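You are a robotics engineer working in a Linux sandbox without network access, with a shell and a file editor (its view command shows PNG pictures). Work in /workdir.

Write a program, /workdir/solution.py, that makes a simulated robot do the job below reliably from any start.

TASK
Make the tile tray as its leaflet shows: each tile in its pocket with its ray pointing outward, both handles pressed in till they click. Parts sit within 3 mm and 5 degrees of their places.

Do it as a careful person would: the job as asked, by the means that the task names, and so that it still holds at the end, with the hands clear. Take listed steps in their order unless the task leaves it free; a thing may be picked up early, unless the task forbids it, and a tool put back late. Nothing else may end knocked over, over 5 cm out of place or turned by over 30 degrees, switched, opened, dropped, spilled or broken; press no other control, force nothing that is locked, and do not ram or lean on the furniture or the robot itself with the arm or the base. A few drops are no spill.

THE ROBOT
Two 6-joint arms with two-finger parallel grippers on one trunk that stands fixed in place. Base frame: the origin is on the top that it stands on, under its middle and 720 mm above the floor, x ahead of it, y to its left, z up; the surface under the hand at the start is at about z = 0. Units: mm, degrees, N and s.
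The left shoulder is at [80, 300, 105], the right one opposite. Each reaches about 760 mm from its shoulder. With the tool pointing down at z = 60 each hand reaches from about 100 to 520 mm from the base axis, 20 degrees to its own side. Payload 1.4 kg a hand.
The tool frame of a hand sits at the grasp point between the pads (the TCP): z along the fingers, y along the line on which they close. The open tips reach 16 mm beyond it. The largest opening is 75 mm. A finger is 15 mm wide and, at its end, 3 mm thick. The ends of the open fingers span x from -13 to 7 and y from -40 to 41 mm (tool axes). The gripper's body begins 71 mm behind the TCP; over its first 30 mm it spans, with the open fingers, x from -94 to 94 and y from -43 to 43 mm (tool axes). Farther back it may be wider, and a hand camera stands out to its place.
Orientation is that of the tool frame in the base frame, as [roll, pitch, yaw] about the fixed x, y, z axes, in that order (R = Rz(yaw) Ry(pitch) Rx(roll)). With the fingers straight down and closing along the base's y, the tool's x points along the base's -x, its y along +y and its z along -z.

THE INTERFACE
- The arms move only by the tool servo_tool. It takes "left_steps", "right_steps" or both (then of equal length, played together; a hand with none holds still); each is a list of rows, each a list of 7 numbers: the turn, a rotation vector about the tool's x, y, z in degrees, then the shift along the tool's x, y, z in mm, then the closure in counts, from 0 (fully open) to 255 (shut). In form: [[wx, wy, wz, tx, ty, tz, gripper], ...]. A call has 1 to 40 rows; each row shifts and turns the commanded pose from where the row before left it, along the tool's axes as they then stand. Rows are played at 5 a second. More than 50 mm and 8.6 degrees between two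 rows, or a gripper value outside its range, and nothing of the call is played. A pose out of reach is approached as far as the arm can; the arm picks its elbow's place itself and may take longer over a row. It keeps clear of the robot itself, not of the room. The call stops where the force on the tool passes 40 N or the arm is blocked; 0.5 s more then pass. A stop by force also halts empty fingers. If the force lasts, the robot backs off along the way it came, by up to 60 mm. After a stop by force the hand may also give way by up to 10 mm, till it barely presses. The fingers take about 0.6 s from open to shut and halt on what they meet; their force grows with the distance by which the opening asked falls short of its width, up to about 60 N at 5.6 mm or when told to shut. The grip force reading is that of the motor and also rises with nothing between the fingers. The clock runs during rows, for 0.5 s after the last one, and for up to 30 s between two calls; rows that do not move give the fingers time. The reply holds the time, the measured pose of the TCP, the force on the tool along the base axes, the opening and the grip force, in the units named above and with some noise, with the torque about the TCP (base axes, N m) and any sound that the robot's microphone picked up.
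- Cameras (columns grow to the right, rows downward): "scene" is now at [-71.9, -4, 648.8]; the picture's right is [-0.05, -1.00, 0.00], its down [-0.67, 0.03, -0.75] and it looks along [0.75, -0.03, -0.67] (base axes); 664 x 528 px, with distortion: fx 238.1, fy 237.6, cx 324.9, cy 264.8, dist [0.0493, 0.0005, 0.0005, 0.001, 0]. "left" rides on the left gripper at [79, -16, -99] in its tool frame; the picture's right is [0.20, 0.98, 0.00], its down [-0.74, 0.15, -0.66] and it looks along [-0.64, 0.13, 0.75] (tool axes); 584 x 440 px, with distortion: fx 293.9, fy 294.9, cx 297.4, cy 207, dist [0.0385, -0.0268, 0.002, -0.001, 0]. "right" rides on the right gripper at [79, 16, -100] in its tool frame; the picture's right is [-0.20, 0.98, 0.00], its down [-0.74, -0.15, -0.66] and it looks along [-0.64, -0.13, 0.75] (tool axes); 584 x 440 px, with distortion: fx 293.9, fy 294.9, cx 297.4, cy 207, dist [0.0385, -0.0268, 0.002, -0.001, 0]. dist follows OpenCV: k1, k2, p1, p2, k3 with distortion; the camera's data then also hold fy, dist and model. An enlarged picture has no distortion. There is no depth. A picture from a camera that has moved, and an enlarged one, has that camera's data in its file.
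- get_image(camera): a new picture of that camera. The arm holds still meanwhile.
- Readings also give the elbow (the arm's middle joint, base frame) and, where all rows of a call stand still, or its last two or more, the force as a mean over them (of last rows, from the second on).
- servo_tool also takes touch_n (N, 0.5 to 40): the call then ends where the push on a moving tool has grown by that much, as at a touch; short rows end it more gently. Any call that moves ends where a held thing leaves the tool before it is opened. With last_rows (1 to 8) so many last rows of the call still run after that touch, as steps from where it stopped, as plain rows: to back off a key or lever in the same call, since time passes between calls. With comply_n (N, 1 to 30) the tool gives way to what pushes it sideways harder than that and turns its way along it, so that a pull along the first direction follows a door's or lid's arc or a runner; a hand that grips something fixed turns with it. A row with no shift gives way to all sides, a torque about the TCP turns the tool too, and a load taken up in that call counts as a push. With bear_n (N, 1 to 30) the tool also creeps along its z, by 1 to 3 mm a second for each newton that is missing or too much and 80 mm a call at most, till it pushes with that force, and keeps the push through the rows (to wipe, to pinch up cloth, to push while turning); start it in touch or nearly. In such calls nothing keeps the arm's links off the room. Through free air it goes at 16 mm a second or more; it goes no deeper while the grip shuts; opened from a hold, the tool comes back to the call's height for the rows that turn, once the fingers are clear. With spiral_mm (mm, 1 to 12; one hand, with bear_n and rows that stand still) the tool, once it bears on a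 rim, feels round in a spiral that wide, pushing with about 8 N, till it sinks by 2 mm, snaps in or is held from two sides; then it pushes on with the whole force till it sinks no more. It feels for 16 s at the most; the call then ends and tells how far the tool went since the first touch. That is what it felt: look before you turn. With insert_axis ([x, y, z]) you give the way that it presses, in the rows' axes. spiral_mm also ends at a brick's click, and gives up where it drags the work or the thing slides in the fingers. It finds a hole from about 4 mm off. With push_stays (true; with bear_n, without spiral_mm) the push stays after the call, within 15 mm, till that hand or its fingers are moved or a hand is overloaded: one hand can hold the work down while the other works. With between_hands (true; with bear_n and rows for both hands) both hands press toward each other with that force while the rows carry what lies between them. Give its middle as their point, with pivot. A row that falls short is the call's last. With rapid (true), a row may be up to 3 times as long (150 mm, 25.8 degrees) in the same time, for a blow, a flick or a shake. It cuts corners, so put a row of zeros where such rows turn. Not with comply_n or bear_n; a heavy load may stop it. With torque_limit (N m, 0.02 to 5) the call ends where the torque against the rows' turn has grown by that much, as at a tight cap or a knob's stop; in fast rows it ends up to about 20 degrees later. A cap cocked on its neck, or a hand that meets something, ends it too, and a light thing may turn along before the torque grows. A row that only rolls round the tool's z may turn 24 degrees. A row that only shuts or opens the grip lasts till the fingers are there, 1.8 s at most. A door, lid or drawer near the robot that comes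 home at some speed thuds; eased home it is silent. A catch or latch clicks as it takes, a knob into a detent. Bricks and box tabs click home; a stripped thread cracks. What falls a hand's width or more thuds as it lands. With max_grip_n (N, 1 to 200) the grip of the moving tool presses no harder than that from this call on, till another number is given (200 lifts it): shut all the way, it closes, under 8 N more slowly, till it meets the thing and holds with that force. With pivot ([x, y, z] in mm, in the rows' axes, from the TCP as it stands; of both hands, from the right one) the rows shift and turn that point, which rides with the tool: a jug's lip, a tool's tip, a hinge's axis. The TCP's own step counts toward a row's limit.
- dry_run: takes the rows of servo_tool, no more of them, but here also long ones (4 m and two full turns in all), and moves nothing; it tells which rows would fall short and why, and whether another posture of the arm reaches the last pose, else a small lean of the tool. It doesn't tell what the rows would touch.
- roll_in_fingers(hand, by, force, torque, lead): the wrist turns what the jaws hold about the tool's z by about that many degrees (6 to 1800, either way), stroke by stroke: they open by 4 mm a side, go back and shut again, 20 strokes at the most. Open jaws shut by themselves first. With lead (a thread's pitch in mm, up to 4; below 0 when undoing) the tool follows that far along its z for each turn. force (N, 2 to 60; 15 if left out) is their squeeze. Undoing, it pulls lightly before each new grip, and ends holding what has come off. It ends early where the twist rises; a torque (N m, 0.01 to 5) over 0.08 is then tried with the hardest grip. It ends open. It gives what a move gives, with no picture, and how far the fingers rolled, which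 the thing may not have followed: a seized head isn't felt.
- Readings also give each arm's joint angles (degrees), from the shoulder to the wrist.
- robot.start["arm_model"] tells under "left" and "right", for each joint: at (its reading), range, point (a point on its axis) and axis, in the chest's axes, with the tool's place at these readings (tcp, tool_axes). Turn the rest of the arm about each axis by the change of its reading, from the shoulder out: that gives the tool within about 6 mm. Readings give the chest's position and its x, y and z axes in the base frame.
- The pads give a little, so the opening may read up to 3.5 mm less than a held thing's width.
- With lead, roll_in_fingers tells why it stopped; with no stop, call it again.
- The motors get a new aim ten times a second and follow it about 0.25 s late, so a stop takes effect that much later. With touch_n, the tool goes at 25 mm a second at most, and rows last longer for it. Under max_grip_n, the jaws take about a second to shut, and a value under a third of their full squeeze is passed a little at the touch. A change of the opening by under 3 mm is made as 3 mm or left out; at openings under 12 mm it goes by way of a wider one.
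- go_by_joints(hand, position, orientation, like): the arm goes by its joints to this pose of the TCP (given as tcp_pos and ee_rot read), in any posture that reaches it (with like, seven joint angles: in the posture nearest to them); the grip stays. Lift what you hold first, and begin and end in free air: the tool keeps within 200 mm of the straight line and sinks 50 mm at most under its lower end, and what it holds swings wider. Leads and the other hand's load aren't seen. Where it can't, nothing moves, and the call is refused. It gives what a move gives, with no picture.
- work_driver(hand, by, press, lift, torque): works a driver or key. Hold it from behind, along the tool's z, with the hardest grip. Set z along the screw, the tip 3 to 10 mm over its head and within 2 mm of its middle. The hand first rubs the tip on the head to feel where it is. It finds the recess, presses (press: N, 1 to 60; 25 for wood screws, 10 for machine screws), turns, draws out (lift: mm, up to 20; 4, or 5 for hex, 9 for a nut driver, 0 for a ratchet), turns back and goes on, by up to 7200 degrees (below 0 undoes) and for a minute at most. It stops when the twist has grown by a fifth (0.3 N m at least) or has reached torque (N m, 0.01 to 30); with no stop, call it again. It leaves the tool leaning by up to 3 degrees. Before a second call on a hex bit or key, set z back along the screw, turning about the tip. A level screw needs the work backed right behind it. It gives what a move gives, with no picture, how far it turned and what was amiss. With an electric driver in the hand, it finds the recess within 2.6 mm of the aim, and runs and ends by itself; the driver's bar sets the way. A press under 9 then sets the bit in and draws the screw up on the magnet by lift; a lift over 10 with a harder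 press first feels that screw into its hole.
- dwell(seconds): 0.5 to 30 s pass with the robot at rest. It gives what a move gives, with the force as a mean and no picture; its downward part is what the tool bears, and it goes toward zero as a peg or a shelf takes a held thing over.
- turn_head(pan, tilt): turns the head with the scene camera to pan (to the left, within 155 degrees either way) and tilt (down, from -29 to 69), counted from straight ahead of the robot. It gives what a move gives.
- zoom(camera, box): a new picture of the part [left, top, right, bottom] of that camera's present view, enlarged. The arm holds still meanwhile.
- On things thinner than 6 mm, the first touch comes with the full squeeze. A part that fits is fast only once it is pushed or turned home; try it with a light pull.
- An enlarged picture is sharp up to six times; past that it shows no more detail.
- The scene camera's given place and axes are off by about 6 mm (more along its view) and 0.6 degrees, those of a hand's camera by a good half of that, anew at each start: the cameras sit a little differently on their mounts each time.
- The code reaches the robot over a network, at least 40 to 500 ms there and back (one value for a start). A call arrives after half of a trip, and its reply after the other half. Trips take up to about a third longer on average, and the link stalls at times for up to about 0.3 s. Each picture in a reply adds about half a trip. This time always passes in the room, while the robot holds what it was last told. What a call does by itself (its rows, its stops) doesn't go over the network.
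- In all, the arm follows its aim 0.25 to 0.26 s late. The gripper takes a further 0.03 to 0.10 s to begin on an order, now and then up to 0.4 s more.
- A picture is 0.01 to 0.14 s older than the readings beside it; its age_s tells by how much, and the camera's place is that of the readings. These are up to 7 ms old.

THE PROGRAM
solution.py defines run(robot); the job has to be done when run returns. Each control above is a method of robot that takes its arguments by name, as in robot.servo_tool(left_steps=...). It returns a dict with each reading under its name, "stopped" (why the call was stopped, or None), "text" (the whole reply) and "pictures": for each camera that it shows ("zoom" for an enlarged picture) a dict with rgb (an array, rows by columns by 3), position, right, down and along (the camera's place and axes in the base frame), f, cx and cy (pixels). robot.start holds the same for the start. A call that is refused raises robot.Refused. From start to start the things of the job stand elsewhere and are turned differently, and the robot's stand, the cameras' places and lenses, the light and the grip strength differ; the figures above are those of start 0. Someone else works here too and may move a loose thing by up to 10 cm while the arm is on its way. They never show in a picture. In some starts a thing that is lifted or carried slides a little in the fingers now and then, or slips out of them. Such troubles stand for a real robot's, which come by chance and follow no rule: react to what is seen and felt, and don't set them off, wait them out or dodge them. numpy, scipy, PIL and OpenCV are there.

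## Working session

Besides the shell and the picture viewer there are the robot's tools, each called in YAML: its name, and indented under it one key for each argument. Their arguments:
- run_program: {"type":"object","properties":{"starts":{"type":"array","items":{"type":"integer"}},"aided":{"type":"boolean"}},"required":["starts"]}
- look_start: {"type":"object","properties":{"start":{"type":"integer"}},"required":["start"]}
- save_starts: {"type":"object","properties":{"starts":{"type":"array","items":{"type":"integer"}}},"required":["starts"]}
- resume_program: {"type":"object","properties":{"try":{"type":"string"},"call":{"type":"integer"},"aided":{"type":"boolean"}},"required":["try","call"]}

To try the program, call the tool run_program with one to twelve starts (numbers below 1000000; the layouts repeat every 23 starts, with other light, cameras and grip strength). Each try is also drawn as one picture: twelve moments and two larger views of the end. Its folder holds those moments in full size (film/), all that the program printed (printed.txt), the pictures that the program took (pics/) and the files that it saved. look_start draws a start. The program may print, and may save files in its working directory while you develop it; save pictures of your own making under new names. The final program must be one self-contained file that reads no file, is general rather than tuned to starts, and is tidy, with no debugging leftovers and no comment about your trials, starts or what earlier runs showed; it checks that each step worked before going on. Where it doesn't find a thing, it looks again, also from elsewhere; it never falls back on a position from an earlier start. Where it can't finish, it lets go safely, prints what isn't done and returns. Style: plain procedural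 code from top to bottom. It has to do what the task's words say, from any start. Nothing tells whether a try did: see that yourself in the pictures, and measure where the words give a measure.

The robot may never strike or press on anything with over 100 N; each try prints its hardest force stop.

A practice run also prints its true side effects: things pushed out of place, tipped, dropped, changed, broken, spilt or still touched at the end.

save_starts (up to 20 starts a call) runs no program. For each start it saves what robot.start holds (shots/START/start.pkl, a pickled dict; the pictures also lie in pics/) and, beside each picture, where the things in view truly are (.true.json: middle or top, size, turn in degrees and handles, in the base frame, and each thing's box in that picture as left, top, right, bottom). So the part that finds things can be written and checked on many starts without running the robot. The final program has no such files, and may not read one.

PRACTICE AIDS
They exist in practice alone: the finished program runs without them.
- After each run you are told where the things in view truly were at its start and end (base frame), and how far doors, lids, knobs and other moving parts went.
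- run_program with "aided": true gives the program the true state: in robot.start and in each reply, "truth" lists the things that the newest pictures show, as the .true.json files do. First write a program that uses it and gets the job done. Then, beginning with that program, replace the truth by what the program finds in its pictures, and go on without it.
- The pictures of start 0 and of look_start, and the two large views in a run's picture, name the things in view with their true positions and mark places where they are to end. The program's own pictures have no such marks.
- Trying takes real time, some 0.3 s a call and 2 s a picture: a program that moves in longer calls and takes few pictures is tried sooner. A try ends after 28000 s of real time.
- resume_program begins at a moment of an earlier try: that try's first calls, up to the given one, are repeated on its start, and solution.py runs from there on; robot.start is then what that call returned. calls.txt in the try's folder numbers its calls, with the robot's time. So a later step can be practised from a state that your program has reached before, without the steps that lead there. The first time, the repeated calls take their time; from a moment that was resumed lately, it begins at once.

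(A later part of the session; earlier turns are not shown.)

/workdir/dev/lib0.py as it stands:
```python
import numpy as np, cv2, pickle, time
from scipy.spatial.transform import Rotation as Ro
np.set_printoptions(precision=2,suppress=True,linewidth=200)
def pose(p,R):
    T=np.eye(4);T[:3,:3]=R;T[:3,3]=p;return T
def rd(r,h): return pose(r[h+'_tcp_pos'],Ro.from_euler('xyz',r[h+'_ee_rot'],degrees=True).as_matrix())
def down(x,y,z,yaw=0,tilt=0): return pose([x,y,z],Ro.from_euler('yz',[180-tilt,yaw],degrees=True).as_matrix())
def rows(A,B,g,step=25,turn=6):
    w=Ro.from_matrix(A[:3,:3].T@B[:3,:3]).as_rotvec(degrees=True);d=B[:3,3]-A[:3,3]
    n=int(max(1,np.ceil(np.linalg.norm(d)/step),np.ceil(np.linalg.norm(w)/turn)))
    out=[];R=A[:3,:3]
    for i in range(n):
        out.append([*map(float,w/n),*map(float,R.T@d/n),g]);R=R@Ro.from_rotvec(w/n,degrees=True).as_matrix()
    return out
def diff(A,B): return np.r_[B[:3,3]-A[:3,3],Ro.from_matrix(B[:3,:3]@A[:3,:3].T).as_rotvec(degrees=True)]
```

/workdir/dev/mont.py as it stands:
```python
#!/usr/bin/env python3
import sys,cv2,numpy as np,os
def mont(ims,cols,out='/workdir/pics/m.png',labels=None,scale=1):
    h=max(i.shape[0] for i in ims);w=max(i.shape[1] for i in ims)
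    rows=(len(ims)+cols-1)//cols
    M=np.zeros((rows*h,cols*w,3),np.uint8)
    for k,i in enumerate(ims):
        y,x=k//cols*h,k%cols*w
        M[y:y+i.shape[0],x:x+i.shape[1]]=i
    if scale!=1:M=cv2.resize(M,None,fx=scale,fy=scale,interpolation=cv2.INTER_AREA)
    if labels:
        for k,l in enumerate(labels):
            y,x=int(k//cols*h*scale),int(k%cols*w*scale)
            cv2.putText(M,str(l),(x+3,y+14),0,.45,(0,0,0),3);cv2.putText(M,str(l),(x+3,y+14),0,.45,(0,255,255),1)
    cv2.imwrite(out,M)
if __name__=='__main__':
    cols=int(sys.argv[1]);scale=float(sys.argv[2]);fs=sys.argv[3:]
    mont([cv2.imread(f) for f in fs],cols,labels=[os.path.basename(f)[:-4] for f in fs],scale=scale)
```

View /workdir/pics/m.png

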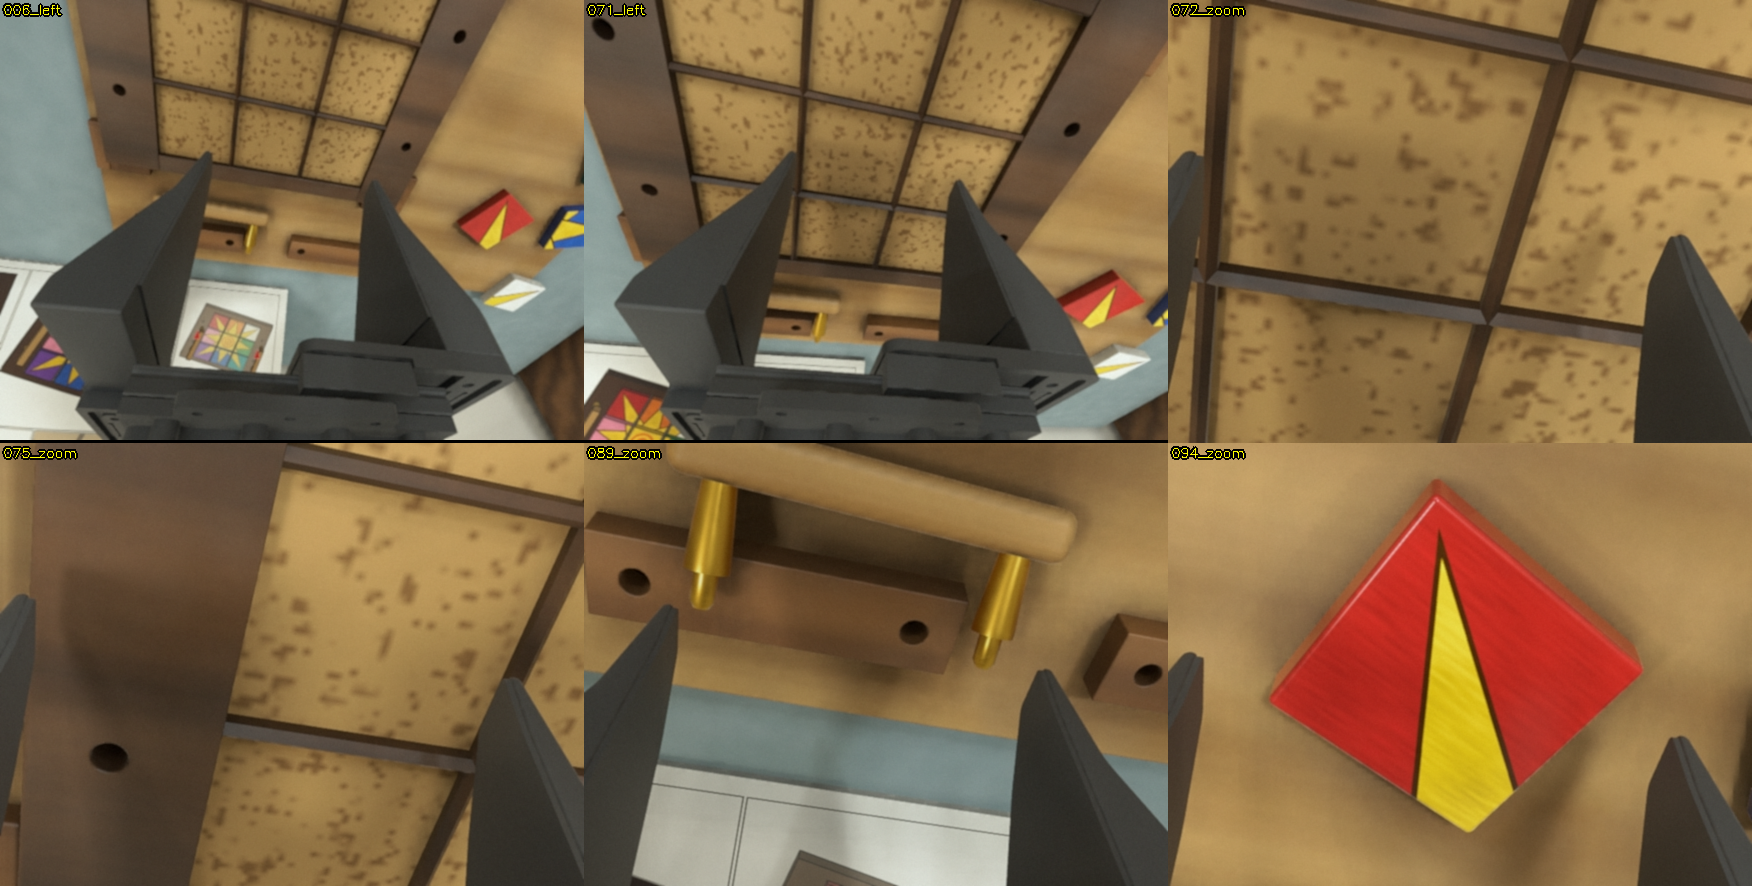

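```bash
cd /workdir/dev; cat > vis0.py <<'EOF'
import numpy as np,cv2,json
from scipy.spatial.transform import Rotation as Ro
from scipy.optimize import least_squares
np.set_printoptions(precision=2,suppress=True,linewidth=200)
def load(f):
    c=json.load(open(f+'.json'));c['rgb']=cv2.imread(f+'.png')[:,:,::-1].copy()
    R=np.array([c['right'],c['down'],c['along']]).T;u,s,v=np.linalg.svd(R)
    T=np.eye(4);T[:3,:3]=u@v;T[:3,3]=c['position'];c['T']=T
    c['K']=np.array([[c['f'],0,c['cx']],[0,c.get('fy',c['f']),c['cy']],[0,0,1]]);c['D']=np.array(c.get('dist',[0]*5),float)
    return c
def proj(c,P,T=None):
    T=c['T'] if T is None else T
    P=np.asarray(P,float);Q=(P.reshape(-1,3)-T[:3,3])@T[:3,:3]
    x,y=Q[:,0]/Q[:,2],Q[:,1]/Q[:,2];r=x*x+y*y;k1,k2,p1,p2,k3=c['D'];s=1+k1*r+k2*r*r
    u=x*s+2*p1*x*y+p2*(r+2*x*x);v=y*s+p1*(r+2*y*y)+2*p2*x*y
    return np.c_[u*c['K'][0,0]+c['cx'],v*c['K'][1,1]+c['cy']].reshape(P.shape[:-1]+(2,))
def rect(c,x0,x1,y0,y1,z,s,T=None):
    X,Y=np.meshgrid(np.arange(x1,x0,-s),np.arange(y1,y0,-s),indexing='ij')
    uv=proj(c,np.dstack([X,Y,0*X+z]),T).astype(np.float32)
    return cv2.remap(c['rgb'],uv[...,0],uv[...,1],cv2.INTER_CUBIC)
def grid(im,box,k,step=10):
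    x0,y0,x1,y1=box
    o=cv2.resize(im[y0:y1,x0:x1],None,fx=k,fy=k,interpolation=cv2.INTER_CUBIC)[:,:,::-1].copy()
    for x in range(-(-x0//step)*step,x1,step):
        X=int((x-x0+.5)*k);cv2.line(o,(X,0),(X,6),(255,255,255),1)
        if x%(2*step)==0:cv2.putText(o,str(x),(X-10,18),0,.35,(255,255,255),1)
    for y in range(-(-y0//step)*step,y1,step):
        Y=int((y-y0+.5)*k);cv2.line(o,(0,Y),(6,Y),(255,255,255),1)
        if y%(2*step)==0:cv2.putText(o,str(y),(8,Y+4),0,.35,(255,255,255),1)
    return o
EOF
python3 -c "
from vis0 import *
c=load('../runs/002_start0/pics/002_zoom')
# tray top corners
uv=np.array([[192,171],[538,163],[533.5,433],[115,452]],float)
P=np.array([[401,261,24],[401,33,24],[219,33,24],[219,261,24]],float)
print(proj(c,P))
def mk(x):
    T=c['T'].copy();T[:3,:3]=Ro.from_rotvec(x[:3]).as_matrix()@T[:3,:3];T[:3,3]+=x[3:];return T
r=least_squares(lambda x:np.r_[(proj(c,P,mk(x))-uv).ravel(),x[:3]/.01,x[3:]/6],np.zeros(6));print(r.x,r.fun)
im=rect(c,190,510,0,300,24,.3,mk(r.x))
im=(255*(im/255.)**.7).astype(np.uint8)[:,:,::-1].copy()
for x in range(190,510,10):
    Y=int((510-x)/.3);cv2.line(im,(0,Y),(8,Y),(255,255,255));cv2.putText(im,str(x-310),(10,Y+4),0,.35,(255,255,255))
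for y in range(7,300,10):
    X=int((300-y)/.3);cv2.line(im,(X,0),(X,8),(255,255,255));cv2.putText(im,str(y-147),(X-10,20),0,.35,(255,255,255))
cv2.imwrite('../pics/m.png',im)
"
```

```text
[[185.06 168.39]
 [529.6  155.7 ]
 [525.83 424.32]
 [106.36 443.09]]
[-0.    0.    0.    7.43  4.22  3.53] [ 0.43  2.19 -0.35 -1.1   0.76  0.56 -0.89 -1.57 -0.14  0.47  0.43  1.24  0.7   0.59]
```

View /workdir/pics/m.png

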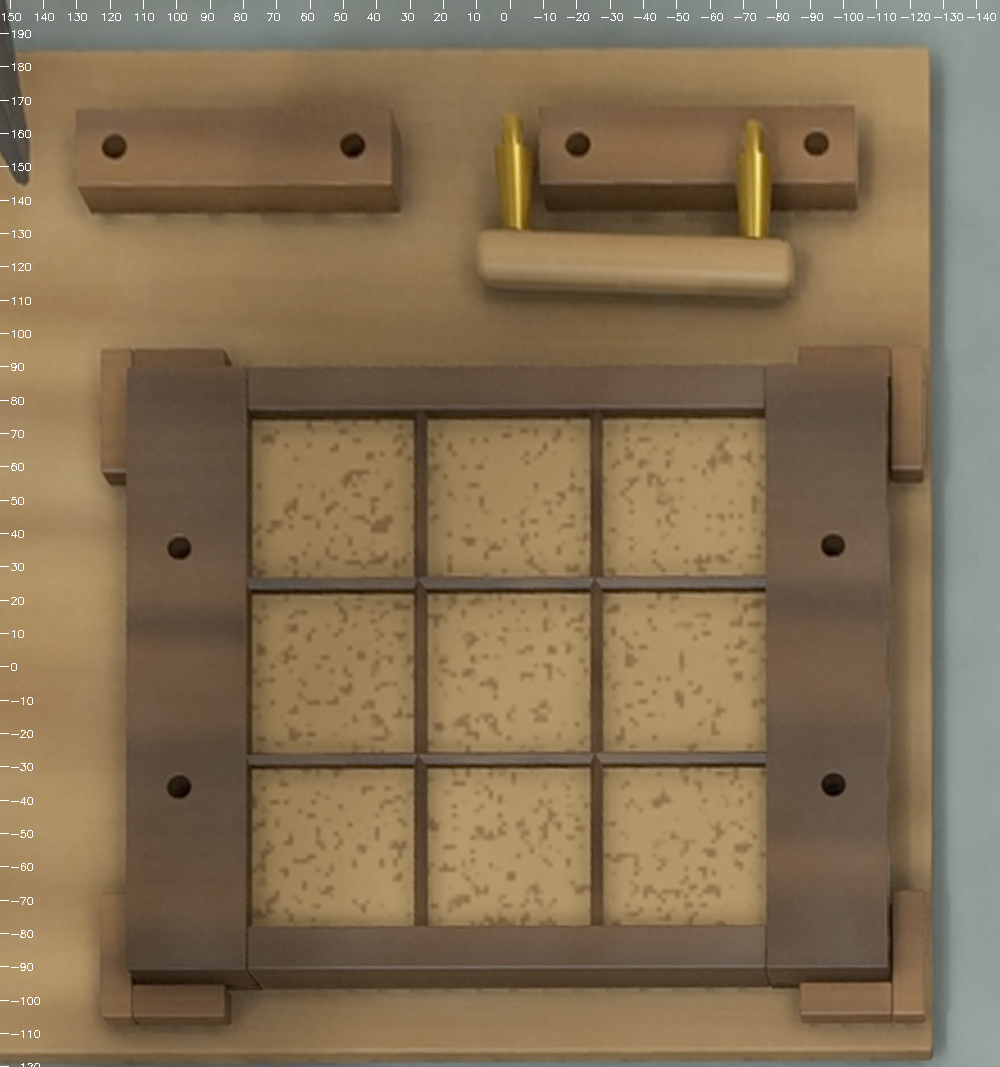

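```bash
cd /workdir/dev; cat > e2.py <<'EOF'
def run(robot):
    r=robot.start
    for pan,tilt in ((80,40),(-80,40),(150,50),(-150,50)):
        r=robot.turn_head(pan=pan,tilt=tilt)
        robot.get_image(camera='scene')
    print(r.keys())
    robot.turn_head(pan=0,tilt=50)
    C={h:rd(r,h) for h in ('left','right')}
    def go(h,B,g=0,**k):
        nonlocal r
        R=rows(C[h],B,g,**k)
        for i in range(0,len(R),40): r=robot.servo_tool(**{h+'_steps':R[i:i+40]})
        C[h]=B
        print('%.1f'%r['time'],'cmd',B[:3,3],'err',diff(B,rd(r,h)),r['stopped'],r[h+'_finger_gap'])
    def zoomat(P,half):
        c=robot.get_image(camera='scene')['pictures']['scene']
        d=np.array(P)-c['position'];z=d@c['along'];u=c['cx']+c['f']*(d@c['right'])/z;v=c['cy']+c['f']*(d@c['down'])/z
        w=c['f']*half/z
        robot.zoom(camera='scene',box=[int(u-w),int(v-w*.8),int(u+w),int(v+w*.8)])
    # gripper horizontal, seen from its side and from its front
    Rz=np.array([[0,0,-1.],[1,0,0],[0,-1,0]]).T
    a=down(330,30,200,-90,80)
    go('left',down(330,150,160,-40,30));go('left',a);zoomat([330,70,200],110)
    go('left',a@pose([0,0,0],Ro.from_euler('z',50,degrees=True).as_matrix()));zoomat([330,70,200],110)
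    go('left',a@pose([0,0,0],Ro.from_euler('z',-40,degrees=True).as_matrix()));zoomat([330,70,200],110)
    go('left',a@pose([0,0,0],Ro.from_euler('z',-40,degrees=True).as_matrix()),255);robot.dwell(seconds=1);zoomat([330,70,200],110)
    for g in (255,200,150,100,50,0):
        go('left',C['left'],g);print(robot.dwell(seconds=1)['left_finger_gap']);robot.get_image(camera='left')
EOF
cat lib0.py e2.py > ../solution.py
```

```text
(no output)
```

run_program:
  starts: [0]
  aided: true

```text
start 0: the program ran to its end; ended at 53 s after 41 calls; force stops 0; side effects: none; picture: runs/004_start0/film.png
truly, at the start (base frame, mm): teal tile middle [320.0, 428.0, 15.0], turned -151.0 degrees; blue tile middle [395.0, 450.0, 15.0], turned 15.0 degrees; purple tile middle [323.0, -307.0, 15.0], turned -133.0 degrees; green tile middle [295.0, -401.0, 15.0], turned 147.0 degrees; yellow tile middle [502.0, 333.0, 15.0], turned -9.0 degrees; pink tile middle [258.0, -225.0, 15.0], turned 65.0 degrees; white tile middle [499.0, 455.0, 15.0], turned -101.0 degrees; orange tile middle [464.0, -260.0, 15.0], turned 5.0 degrees; red tile middle [403.0, 365.0, 15.0], turned -117.0 degrees; tray handle middle [450.0, 109.0, 23.0], turned 178.0 degrees; tray handle middle [395.0, -163.0, 21.0], turned 96.0 degrees; tile work board middle [355.0, 245.0, 11.0], turned -90.0 degrees; tile parts board middle [375.0, -340.0, 5.0], turned -90.0 degrees; tray frame middle [310.0, 147.0, 17.0], turned -90.0 degrees; tile tray leaflet middle [644.0, -14.0, 133.0], turned -91.0 degrees
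truly, at the end (base frame, mm): teal tile middle [320.0, 428.0, 15.0], turned -151.0 degrees; blue tile middle [395.0, 450.0, 15.0], turned 15.0 degrees; purple tile middle [323.0, -307.0, 15.0], turned -133.0 degrees; green tile middle [295.0, -401.0, 15.0], turned 147.0 degrees; yellow tile middle [502.0, 333.0, 15.0], turned -9.0 degrees; pink tile middle [258.0, -225.0, 15.0], turned 65.0 degrees; white tile middle [499.0, 455.0, 15.0], turned -101.0 degrees; orange tile middle [464.0, -260.0, 15.0], turned 5.0 degrees; red tile middle [403.0, 365.0, 15.0], turned -117.0 degrees; tray handle middle [450.0, 109.0, 23.0], turned 178.0 degrees; tray handle middle [395.0, -163.0, 21.0], turned 96.0 degrees; tile parts board middle [375.0, -340.0, 5.0], turned -90.0 degrees; tray frame middle [310.0, 147.0, 17.0], turned -90.0 degrees; tile work board middle [355.0, 245.0, 11.0], turned -90.0 degrees; tile tray leaflet middle [644.0, -14.0, 133.0], turned -91.0 degrees
dict_keys(['stopped', 'text', 'time', 'left_tcp_pos', 'left_ee_rot', 'left_wrist_force', 'left_torque', 'left_finger_gap', 'left_grasp_force', 'left_joint angles', 'left_elbow', 'right_tcp_pos', 'right_ee_rot', 'right_wrist_force', 'right_torque', 'right_finger_gap', 'right_grasp_force', 'right_joint angles', 'right_elbow', 'chest position', 'chest axes', 'head pan, tilt', 'truth', 'pictures'])
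20.2 cmd [330. 150. 160.] err [ 1.3   2.8  -0.7   0.64  0.77  0.8 ] None 74.9
23.2 cmd [330.  30. 200.] err [ 1.    0.8   4.    0.19 -0.57  0.65] None 74.9
26.2 cmd [330.  30. 200.] err [2.2  0.8  0.1  0.14 0.86 0.09] None 74.9
30.7 cmd [330.  30. 200.] err [-2.3  -0.5  -0.5   0.16 -0.37  0.16] None 74.9
32.5 cmd [330.  30. 200.] err [-2.    0.   -0.5   0.19 -0.27  0.26] None 0.0
35.5 cmd [330.  30. 200.] err [-1.8   0.   -0.3   0.19 -0.27  0.26] None 0.0
0.0
38.5 cmd [330.  30. 200.] err [-1.8  -0.1  -0.2   0.16 -0.37  0.26] None 15.8
15.8
41.5 cmd [330.  30. 200.] err [-1.7  -0.1  -0.1   0.16 -0.37  0.26] None 31.0
31.0
44.5 cmd [330.  30. 200.] err [-1.5   0.    0.    0.16 -0.37  0.36] None 46.1
46.1
47.5 cmd [330.  30. 200.] err [-1.3  -0.1  -0.2   0.1  -0.35  0.29] None 60.1
60.1
50.5 cmd [330.  30. 200.] err [-1.3  -0.1  -0.2   0.1  -0.35  0.29] None 74.9
74.9
```

```bash
cd /workdir; d=$(ls -d runs/* | tail -1); cd $d/pics; ls *.png | tr '\n' ' '; ../../../dev/mont.py 4 .72 $(ls *scene.png | sed -n 2,5p) *zoom.png
```

```text
000_left.png 000_right.png 000_scene.png 002_scene.png 004_scene.png 006_scene.png 008_scene.png 013_scene.png 014_zoom.png 016_scene.png 017_zoom.png 019_scene.png 020_zoom.png 023_scene.png 024_zoom.png 027_left.png 031_left.png 034_left.png 038_left.png 041_left.png 045_left.png 
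```

View /workdir/pics/m.png

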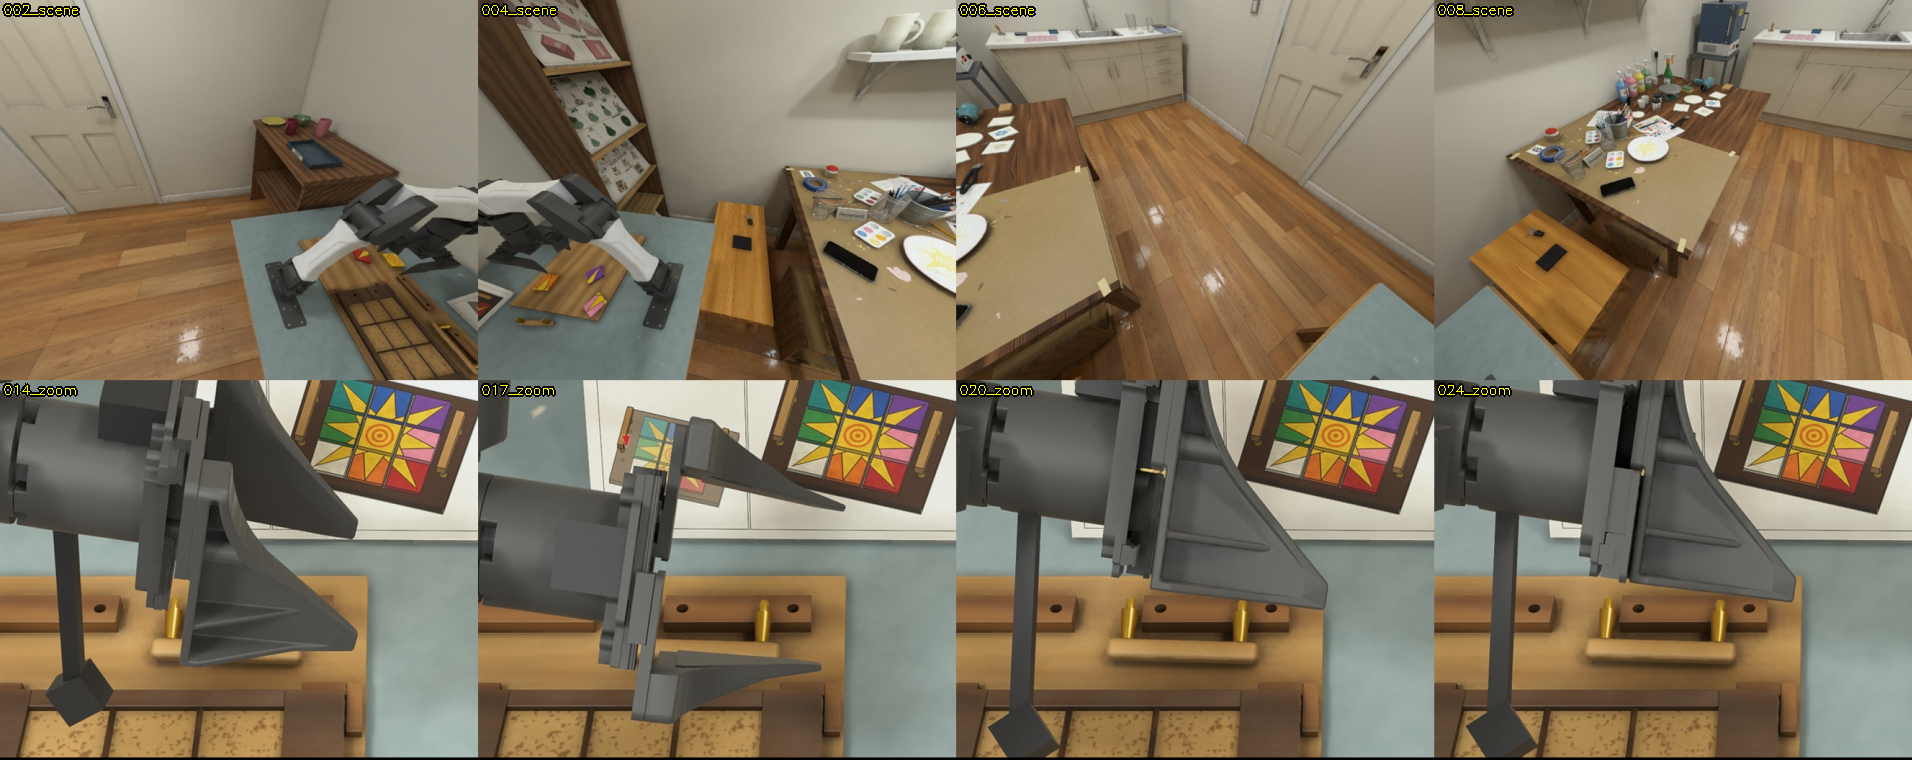

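```bash
cd /workdir/dev; python3 -c "
from vis0 import *
exec(open('lib0.py').read())
a=down(330,30,200,-90,80)
out=[]
for f,ang,pl in (('024',-40,'x'),('017',50,'y')):
    c=load('../runs/004_start0/pics/%s_zoom'%f)
    T=a@pose([0,0,0],Ro.from_euler('z',ang,degrees=True).as_matrix())
    print(T[:3,:3].T@(c['T'][:3,3]-T[:3,3]))
    s=.25
    Z,X=np.meshgrid(np.arange(-130,40,s),np.arange(-100,100,s))
    P=np.dstack([X,0*X,Z]) if pl=='x' else np.dstack([0*X+5,X,Z])
    uv=proj(c,P@T[:3,:3].T+T[:3,3]).astype(np.float32)
    im=cv2.remap(c['rgb'],uv[...,0],uv[...,1],cv2.INTER_CUBIC)[:,:,::-1]
    im=(255*(im/255.)**.7).astype(np.uint8).copy()
    for x in range(-100,100,10):
        Y=int((x+100)/s);cv2.line(im,(672,Y),(680,Y),(0,0,255));cv2.putText(im,str(x),(645,Y+4),0,.35,(0,0,255))
    for z in range(-130,40,10):
        X=int((z+130)/s);cv2.line(im,(X,0),(X,8),(0,0,255));cv2.putText(im,str(z),(X-10,20),0,.35,(0,0,255))
    out.append(im)
cv2.imwrite('../pics/m.png',np.hstack(out))
"
```

```text
[ -70.42 -593.27  -46.19]
[-593.27   70.42  -46.19]
```

View /workdir/pics/m.png

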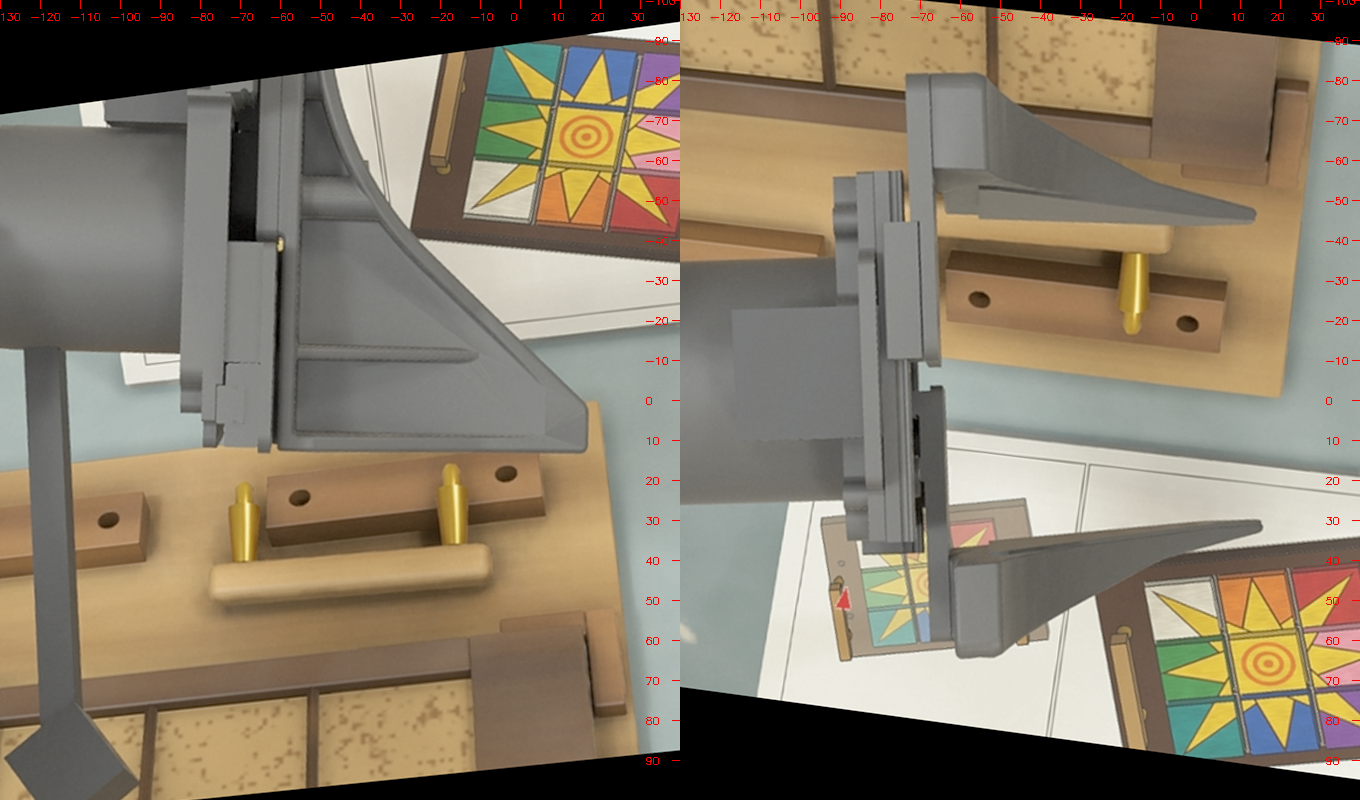

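```bash
cd /workdir/dev; python3 -c "
from vis0 import *
a=load('../runs/004_start0/pics/002_scene');b=load('../runs/004_start0/pics/004_scene');c=load('../runs/004_start0/pics/000_scene')
def ray(c,u,v):
    p=cv2.undistortPoints(np.array([[[u,v]]],float),c['K'],c['D'])[0,0];return c['T'][:3,:3]@np.r_[p,1]
def hit(c,u,v,z):
    d=ray(c,u,v);return c['T'][:3,3]+d*(z-c['T'][2,3])/d[2]
k=1/.72
print('table near-left',hit(a,232*k,221*k,0),'side table',hit(a,322*k,182*k,180),hit(a,398*k,174*k,180),hit(a,254*k,120*k,180))
print('table near-right',hit(b,(714-478)*k,222*k,0))
print('shelf foot',hit(b,(667-478)*k,214*k,-720))
for u,v in ((487,254),(664,462),(75,300)):print(hit(c,u,v,0))
cv2.imwrite('../pics/m.png',np.hstack([grid(b['rgb'],(0,0,400,400),2,20),grid(c['rgb'],(400,0,664,400),2,20)]))
"
```

```text
table near-left [-57.19 627.78   0.  ] side table [354.91 632.13 180.  ] [721.39 627.18 180.  ] [ 279.91 1513.46  180.  ]
table near-right [ -59.79 -622.19    0.  ]
shelf foot [  546.13 -1233.42  -720.  ]
[ 691.84 -721.16    0.  ]
[  30.15 -687.76    0.  ]
[514.63 813.03   0.  ]
```

View /workdir/pics/m.png

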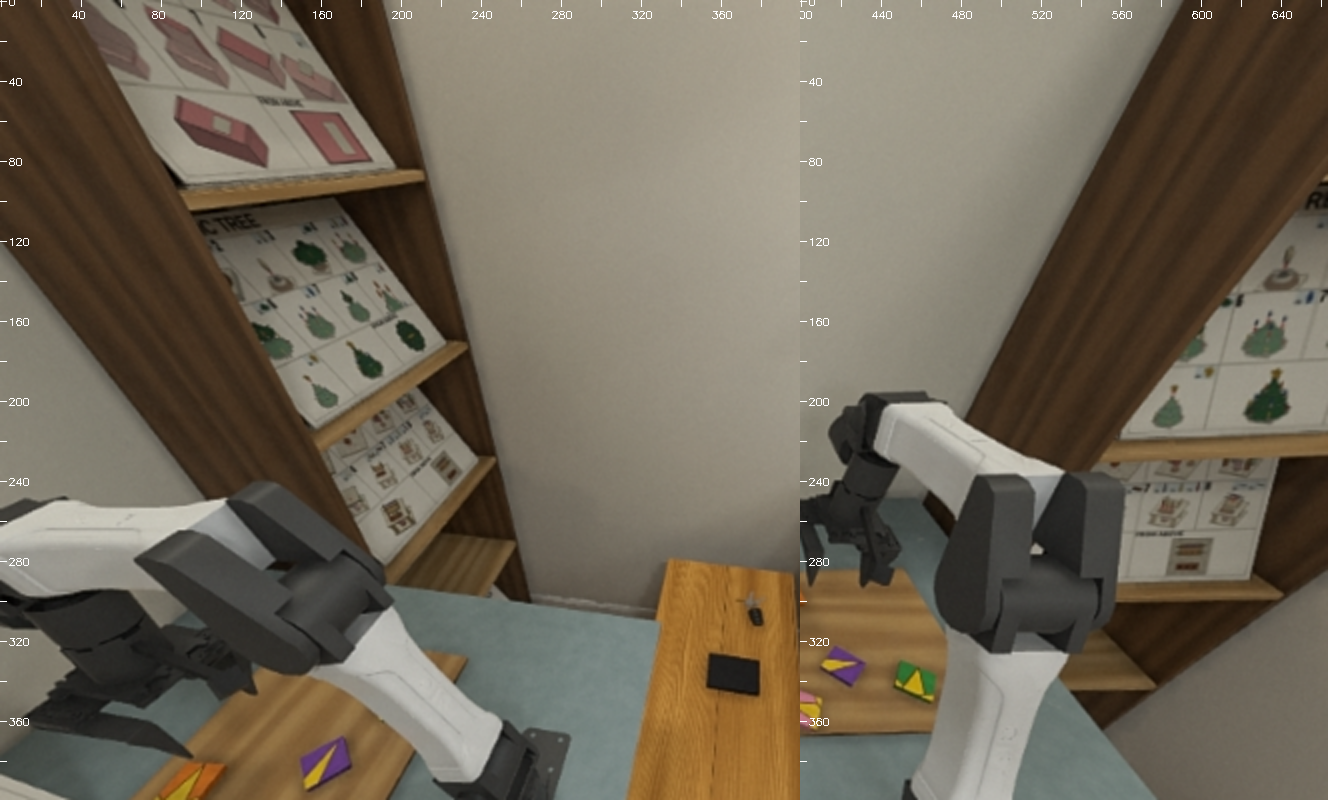

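```bash
cd /workdir/dev; cat > lib1.py <<'EOF'
import numpy as np, cv2, pickle, time
from scipy.spatial.transform import Rotation as Ro
np.set_printoptions(precision=2,suppress=True,linewidth=200)
SIDE={'left':1,'right':-1}
LOW=np.array([-145,-88,2,-88,-88,-118.]);HIGH=np.array([145,118,175,88,88,118.])
def shift(x=0,y=0,z=0):
    T=np.eye(4);T[:3,3]=x,y,z;return T
def turn(x=0,y=0,z=0):
    T=np.eye(4);T[:3,:3]=cv2.Rodrigues(np.radians([x,y,z],dtype=float))[0];return T
inv=np.linalg.inv
def rotvec(T): return Ro.from_matrix(T[:3,:3]).as_rotvec(degrees=True)
def frames(h,q):
    T=shift(60,300*SIDE[h],105.1)@turn(z=q[0]);F=[T]
    for S in (shift(20)@turn(y=q[1]),shift(z=264)@turn(y=q[2]-90),shift(245,0,60)@turn(y=q[3]-90),shift(z=-74)@turn(x=q[4]),turn(z=q[5]),shift(-44,0,-166.3)@turn(y=180)):
        T=T@S;F.append(T)
    return F
def fk(h,q): return frames(h,q)[-1]
def ik(h,T):
    w=T[:3,3]+T[:3,:3]@[-44,0,-166.3]-[60,300*SIDE[h],105.1]
    az=np.degrees(np.arctan2(w[1],w[0]))
    R=(turn(z=-az)@T@turn(y=180))[:3,:3]
    pitch=np.arctan2(R[0,2],R[2,2]);lean=-np.degrees(np.arcsin(np.clip(R[1,2],-1,1)));roll=np.degrees(np.arctan2(R[1,0],R[1,1]))
    r,z=np.hypot(w[0],w[1])-20+74*np.sin(pitch),w[2]+74*np.cos(pitch)
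    a,b,d=264,np.hypot(245,60),np.hypot(r,z)
    if not abs(a-b)<d<a+b: return None
    sh=np.degrees(np.arctan2(r,z)-np.arccos((a*a+d*d-b*b)/(2*a*d)))
    el=np.degrees(np.pi-np.arccos((a*a+b*b-d*d)/(2*a*b))+np.arctan2(60,245))
    return np.array([az,sh,el,np.degrees(pitch)-sh-el+180,lean,roll])
def margin(h,T):
    q=ik(h,T)
    if q is None: return -99
    return min((q-LOW).min(),(HIGH-q).min(),q[2]-25)
def rd(r,h):
    T=shift(*r[h+'_tcp_pos']);T[:3,:3]=Ro.from_euler('xyz',r[h+'_ee_rot'],degrees=True).as_matrix();return T
def down(x,y,z,yaw=0,tilt=0): return shift(x,y,z)@turn(z=yaw)@turn(y=180-tilt)
def diff(A,B): return np.r_[B[:3,3]-A[:3,3],rotvec(B@inv(A))]
class St: pass
S=St()
def init(robot):
    S.robot=robot;S.r=robot.start;S.C={h:rd(S.r,h) for h in SIDE};S.g={h:0 for h in SIDE};S.log=[]
def play(h,path,**k):
    rows=[]
    for B in path:
        D=inv(S.C[h])@B;rows.append([*map(float,rotvec(D)),*map(float,D[:3,3]),S.g[h]]);S.C[h]=B
    for i in range(0,len(rows),40):
        S.r=S.robot.servo_tool(**{h+'_steps':rows[i:i+40]},**k)
        if S.r['stopped']: print('STOP',S.r['stopped'])
    return S.r
def line(A,B,step=25,deg=6):
    w=rotvec(inv(A)@B);d=B[:3,3]-A[:3,3]
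    n=int(max(1,np.ceil(np.linalg.norm(d)/step),np.ceil(np.linalg.norm(w)/deg)))
    return [shift(*(d*s))@A@turn(*(w*s)) for s in np.arange(1,n+1)/n]
def arc(h,A,B,step=40,deg=8):
    a,b=ik(h,A),ik(h,B)
    for n in range(1,200):
        P=[A]
        for s in np.arange(1,n+1)/n:
            T=fk(h,a+(b-a)*s);T[2,3]=max(T[2,3],A[2,3]+(B[2,3]-A[2,3])*s);P.append(T)
        if all(np.linalg.norm((inv(u)@v)[:3,3])<step and np.linalg.norm(rotvec(inv(u)@v))<deg for u,v in zip(P,P[1:])): return P[1:]
def go(h,B): return play(h,arc(h,S.C[h],B))
def park(h):
    az=95*SIDE[h];go(h,down(60+280*np.cos(np.radians(az)),300*SIDE[h]+280*np.sin(np.radians(az)),140,az))
def snap(cam,tag,box=None):
    r=S.robot.zoom(camera=cam,box=box) if box else S.robot.get_image(camera=cam)
    p=dict(r['pictures']['zoom' if box else cam]);p['png']=cv2.imencode('.png',p['rgb'])[1];rgb=p.pop('rgb')
    S.log.append(dict(tag=tag,cam=cam,pic=p,read={k:v for k,v in S.r.items() if k not in('pictures','text','truth','arm_model')},truth=r.get('truth'),cmd=dict(S.C),box=box))
    return dict(p,rgb=rgb)
def dump(): pickle.dump(S.log,open('log.pkl','wb'))
EOF
cat > e3.py <<'EOF'
def run(robot):
    init(robot);rng=np.random.default_rng(1)
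    park('left');park('right')
    things={}
    for pan,tilt in ((48,45),(14,54),(-30,52)):
        S.r=robot.turn_head(pan=pan,tilt=tilt)
        c=snap('scene','scene%d'%pan);w=c['f']*.36
        snap('scene','zoom%d'%pan,[int(c['cx']-w),int(c['cy']-w*.8),int(c['cx']+w),int(c['cy']+w*.8)])
        n=0
        for t in S.log[-2]['truth']: things[t['name']+str(t['centre'] if 'handle' in t['name'] else '')]=t
    def view(h,p,yaw,z,tag,zoom=False):
        az=np.degrees(np.arctan2(p[1]-300*SIDE[h],p[0]-60))
        for tilt in (0,10,20,30,40):
            T=shift(p[0],p[1],z)@turn(z=az)@turn(y=-tilt)@turn(z=yaw)@turn(y=180)
            if margin(h,T)>3:
                go(h,T);snap(h,tag)
                if zoom: snap(h,tag+' zoom',[170,40,430,235])
                return
    tray=things['tray frame']['centre']
    for i in range(10):
        view('left',np.array(tray[:2])+rng.uniform(-70,70,2),rng.uniform(-115,115),rng.uniform(55,100),'tray')
    for k,t in things.items():
        if k.endswith(' tile') or 'handle' in k:
            h='left' if t['centre'][1]>-10 else 'right'
            if h=='right' and S.C['left'][1,3]<150: go('left',down(300,300,110))
            if h=='left' and S.C['right'][1,3]>-150: go('right',down(300,-300,110))
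            view(h,t['centre'],rng.uniform(-20,20),100,k)
            view(h,t['centre'],rng.uniform(-100,100),85 if 'handle' in k else 60,k,True)
    dump()
EOF
python3 -c "
exec(open('lib1.py').read())
st=pickle.load(open('../shots/0/start.pkl','rb'))
for h in SIDE:
    print(ik(h,rd(st,h)),st[h+'_joint angles']);q=np.array([30,20,70,40,25,-100.]);print(ik(h,fk(h,q)))
"; cat lib1.py e3.py > ../solution.py
```

```text
[-0.51 24.8  77.04 78.26 -0.4   0.41] [0.6, 24.8, 0.0, 77.0, 78.3, 89.6, 0.5]
[  30.   20.   70.   40.   25. -100.]
[ 0.49 25.21 72.7  82.89 -0.19 -0.59] [0.5, 25.3, 0.0, 72.6, 83.0, 90.2, 0.6]
[  30.   20.   70.   40.   25. -100.]
```

run_program:
  starts: [0,4,6,7]
  aided: true

```text
start 0: the program crashed; ended at 14 s after 11 calls; force stops 0; side effects: none; picture: runs/005_start0/film.png
truly, at the start (base frame, mm): teal tile middle [320.0, 428.0, 15.0], turned -151.0 degrees; blue tile middle [395.0, 450.0, 15.0], turned 15.0 degrees; purple tile middle [323.0, -307.0, 15.0], turned -133.0 degrees; green tile middle [295.0, -401.0, 15.0], turned 147.0 degrees; yellow tile middle [502.0, 333.0, 15.0], turned -9.0 degrees; pink tile middle [258.0, -225.0, 15.0], turned 65.0 degrees; white tile middle [499.0, 455.0, 15.0], turned -101.0 degrees; orange tile middle [464.0, -260.0, 15.0], turned 5.0 degrees; red tile middle [403.0, 365.0, 15.0], turned -117.0 degrees; tray handle middle [450.0, 109.0, 23.0], turned 178.0 degrees; tray handle middle [395.0, -163.0, 21.0], turned 96.0 degrees; tile work board middle [355.0, 245.0, 11.0], turned -90.0 degrees; tile parts board middle [375.0, -340.0, 5.0], turned -90.0 degrees; tray frame middle [310.0, 147.0, 17.0], turned -90.0 degrees; tile tray leaflet middle [644.0, -14.0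, 133.0], turned -91.0 degrees
truly, at the end (base frame, mm): teal tile middle [320.0, 428.0, 15.0], turned -151.0 degrees; blue tile middle [395.0, 450.0, 15.0], turned 15.0 degrees; purple tile middle [323.0, -307.0, 15.0], turned -133.0 degrees; green tile middle [295.0, -401.0, 15.0], turned 147.0 degrees; yellow tile middle [502.0, 333.0, 15.0], turned -9.0 degrees; pink tile middle [258.0, -225.0, 15.0], turned 65.0 degrees; white tile middle [499.0, 455.0, 15.0], turned -101.0 degrees; orange tile middle [464.0, -260.0, 15.0], turned 5.0 degrees; red tile middle [403.0, 365.0, 15.0], turned -117.0 degrees; tray handle middle [450.0, 109.0, 23.0], turned 178.0 degrees; tray handle middle [395.0, -163.0, 21.0], turned 96.0 degrees
Traceback (most recent call last):
  File "solution.py", line 87, in run
    tray=things['tray frame']['centre']
         ~~~~~~^^^^^^^^^^^^^^
KeyError: 'tray frame'

start 4: the program crashed; ended at 16 s after 11 calls; force stops 0; side effects: none; picture: runs/005_start4/film.png
truly, at the start (base frame, mm): teal tile middle [224.0, 582.0, 12.0], turned 5.0 degrees; blue tile middle [384.0, 579.0, 13.0], turned -154.0 degrees; purple tile middle [463.0, -233.0, 15.0], turned -171.0 degrees; green tile middle [284.0, -245.0, 15.0], turned 143.0 degrees; yellow tile middle [516.0, 513.0, 13.0], turned -104.0 degrees; pink tile middle [390.0, -160.0, 15.0], turned 60.0 degrees; white tile middle [365.0, 445.0, 15.0], turned 3.0 degrees; orange tile middle [461.0, -153.0, 15.0], turned 82.0 degrees; red tile middle [276.0, 430.0, 15.0], turned -18.0 degrees; tray handle middle [452.0, 191.0, 23.0], turned -125.0 degrees; tray handle middle [399.0, 26.0, 6.0], turned -148.0 degrees; tile parts board middle [343.0, -253.0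, 5.0], turned -100.0 degrees; tile work board middle [355.0, 345.0, 11.0], turned -90.0 degrees; tray frame middle [310.0, 247.0, 17.0], turned -90.0 degrees; order tray middle [430.0, 980.0, 195.0], turned -90.0 degrees
truly, at the end (base frame, mm): teal tile middle [224.0, 582.0, 12.0], turned 5.0 degrees; blue tile middle [384.0, 579.0, 13.0], turned -154.0 degrees; purple tile middle [463.0, -233.0, 15.0], turned -171.0 degrees; green tile middle [284.0, -245.0, 15.0], turned 143.0 degrees; yellow tile middle [516.0, 513.0, 13.0], turned -104.0 degrees; pink tile middle [390.0, -160.0, 15.0], turned 60.0 degrees; white tile middle [365.0, 445.0, 15.0], turned 3.0 degrees; orange tile middle [461.0, -153.0, 15.0], turned 82.0 degrees; red tile middle [276.0, 430.0, 15.0], turned -18.0 degrees; tray handle middle [452.0, 191.0, 23.0], turned -125.0 degrees; tray handle middle [399.0, 26.0, 6.0], turned -148.0 degrees; tile work board middle [355.0, 345.0, 11.0], turned -90.0 degrees
Traceback (most recent call last):
  File "solution.py", line 87, in run
    tray=things['tray frame']['centre']
         ~~~~~~^^^^^^^^^^^^^^
KeyError: 'tray frame'

start 6: the program ran to its end; ended at 91 s after 89 calls; force stops 0; side effects: none; picture: runs/005_start6/film.png
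truly, at the start (base frame, mm): teal tile middle [242.0, 635.0, 11.0], turned -97.0 degrees; blue tile middle [330.0, 565.0, 15.0], turned -177.0 degrees; purple tile middle [231.0, -287.0, 15.0], turned 107.0 degrees; green tile middle [212.0, -171.0, 15.0], turned -71.0 degrees; yellow tile middle [412.0, 478.0, 15.0], turned 167.0 degrees; pink tile middle [165.0, -24.0, 10.0], turned -23.0 degrees; white tile middle [466.0, 589.0, 14.0], turned 126.0 degrees; orange tile middle [422.0, -140.0, 15.0], turned 97.0 degrees; red tile middle [248.0, 458.0, 15.0], turned -87.0 degrees; tray handle middle [415.0, 317.0, 16.0], turned 86.0 degrees; tray handle middle [378.0, 71.0, 6.0], turned 179.0 degrees; tile parts board middle [306.0, -206.0, 5.0], turned -91.0 degrees; tile work board middle [305.0, 395.0, 11.0], turned -90.0 degrees; tray frame middle [260.0, 297.0, 17.0], turned -90.0 degrees; order tray middle [380.0, 1030.0, 195.0], turned -90.0 degrees
truly, at the end (base frame, mm): teal tile middle [242.0, 635.0, 11.0], turned -97.0 degrees; blue tile middle [330.0, 565.0, 15.0], turned -177.0 degrees; purple tile middle [231.0, -287.0, 15.0], turned 107.0 degrees; green tile middle [212.0, -171.0, 15.0], turned -71.0 degrees; pink tile middle [165.0, -24.0, 10.0], turned -23.0 degrees; orange tile middle [422.0, -140.0, 15.0], turned 97.0 degrees; red tile middle [248.0, 458.0, 15.0], turned -87.0 degrees; tray handle middle [415.0, 317.0, 16.0], turned 86.0 degrees; tray handle middle [378.0, 71.0, 6.0], turned 179.0 degrees; tray frame middle [260.0, 297.0, 17.0], turned -90.0 degrees; tile work board middle [305.0, 395.0, 11.0], turned -90.0 degrees; tile parts board middle [306.0, -206.0, 5.0], turned -91.0 degrees; tile tray leaflet middle [596.0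, 197.0, 133.0], turned -91.0 degrees
STOP stopped in row 8 (right hand): the arm was blocked (forearm on something outside); the commanded pose is now the measured one

start 7: the program crashed; ended at 14 s after 11 calls; force stops 0; side effects: none; picture: runs/005_start7/film.png
truly, at the start (base frame, mm): teal tile middle [299.0, 563.0, 15.0], turned 113.0 degrees; blue tile middle [423.0, 567.0, 15.0], turned -145.0 degrees; purple tile middle [308.0, -160.0, 15.0], turned 106.0 degrees; green tile middle [265.0, -295.0, 15.0], turned -50.0 degrees; yellow tile middle [451.0, 417.0, 15.0], turned -114.0 degrees; pink tile middle [499.0, -141.0, 15.0], turned 78.0 degrees; white tile middle [380.0, 430.0, 15.0], turned 92.0 degrees; orange tile middle [399.0, -282.0, 15.0], turned 172.0 degrees; red tile middle [318.0, 404.0, 15.0], turned 91.0 degrees; tray handle middle [429.0, 203.0, 16.0], turned 175.0 degrees; tray handle middle [441.0, 19.0, 6.0], turned -60.0 degrees; tile work board middle [355.0, 345.0, 11.0], turned -90.0 degrees; tile parts board middle [372.0, -240.0, 5.0], turned -89.0 degrees; tray frame middle [310.0, 247.0, 17.0], turned -90.0 degrees; tile tray leaflet middle [647.0, 116.0, 133.0], turned -90.0 degrees
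truly, at the end (base frame, mm): blue tile middle [423.0, 567.0, 15.0], turned -145.0 degrees; purple tile middle [308.0, -160.0, 15.0], turned 106.0 degrees; green tile middle [265.0, -295.0, 15.0], turned -50.0 degrees; yellow tile middle [451.0, 417.0, 15.0], turned -114.0 degrees; pink tile middle [499.0, -141.0, 15.0], turned 78.0 degrees; white tile middle [380.0, 430.0, 15.0], turned 92.0 degrees; orange tile middle [399.0, -282.0, 15.0], turned 172.0 degrees; red tile middle [318.0, 404.0, 15.0], turned 91.0 degrees; tray handle middle [429.0, 203.0, 16.0], turned 175.0 degrees; tray handle middle [441.0, 19.0, 6.0], turned -60.0 degrees; tile work board middle [355.0, 345.0, 11.0], turned -90.0 degrees
Traceback (most recent call last):
  File "solution.py", line 87, in run
    tray=things['tray frame']['centre']
         ~~~~~~^^^^^^^^^^^^^^
KeyError: 'tray frame'
```

```bash
cd /workdir; ls runs
```

```text
002_start0
003_start0
004_start0
005_start0
005_start4
005_start6
005_start7
```

```bash
cd /workdir/dev; head -5 ../runs/005_start6/calls.txt; python3 -c "
from vis0 import *
import pickle
b=load('../runs/004_start0/pics/004_scene')
def ray(c,u,v):
    p=cv2.undistortPoints(np.array([[[u,v]]],float),c['K'],c['D'])[0,0];return c['T'][:3,:3]@np.r_[p,1]
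for u,v in ((40,0),(160,225),(0,120),(100,245),(196,0),(262,297)):
    d=ray(b,u,v);o=b['T'][:3,3];print(u,v,o,np.degrees(np.arctan2(d[1],d[0])),o+d*(-640-o[1])/d[1],o+d*(750-o[0])/d[0])
L=pickle.load(open('../runs/005_start6/log.pkl','rb'))
r=L[0]['read'];print(r['right_tcp_pos'],r['right_joint angles'],r['right_elbow'])
"; cd ../runs/005_start6/pics; ../../../dev/mont.py 3 .9 $(ls *scene.png | sed -n 2,4p) $(ls *zoom.png | sed -n 1,3p)
```

```text
1 3.0 s servo_tool
2 5.0 s servo_tool
3 6.4 s turn_head
4 6.4 s get_image
5 6.5 s zoom
40 0 [-144.3  -88.2  651.6] -42.495955535534044 [ 457.97 -640.    711.29] [ 750.   -907.56  740.23]
160 225 [-144.3  -88.2  651.6] -42.08528178264395 [ 466.7  -640.    266.54] [ 750.   -895.84   88.  ]
0 120 [-144.3  -88.2  651.6] -31.90473189001705 [ 742.04 -640.    519.16] [ 750.   -644.96  517.97]
100 245 [-144.3  -88.2  651.6] -31.924195300678033 [ 741.37 -640.    156.46] [ 750.   -645.38  151.63]
196 0 [-144.3  -88.2  651.6] -60.450490269389825 [ 168.52 -640.    718.05] [  750.   -1665.69   841.58]
262 297 [-144.3  -88.2  651.6] -58.77908208203053 [ 190.16 -640.     -8.4 ] [  750.   -1563.65 -1113.16]
[365.2, -408.0, 132.5] [-21.5, 20.7, 0.0, 78.3, 80.4, 85.8, -1.4] [165.9, -340.9, 352.0]
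```

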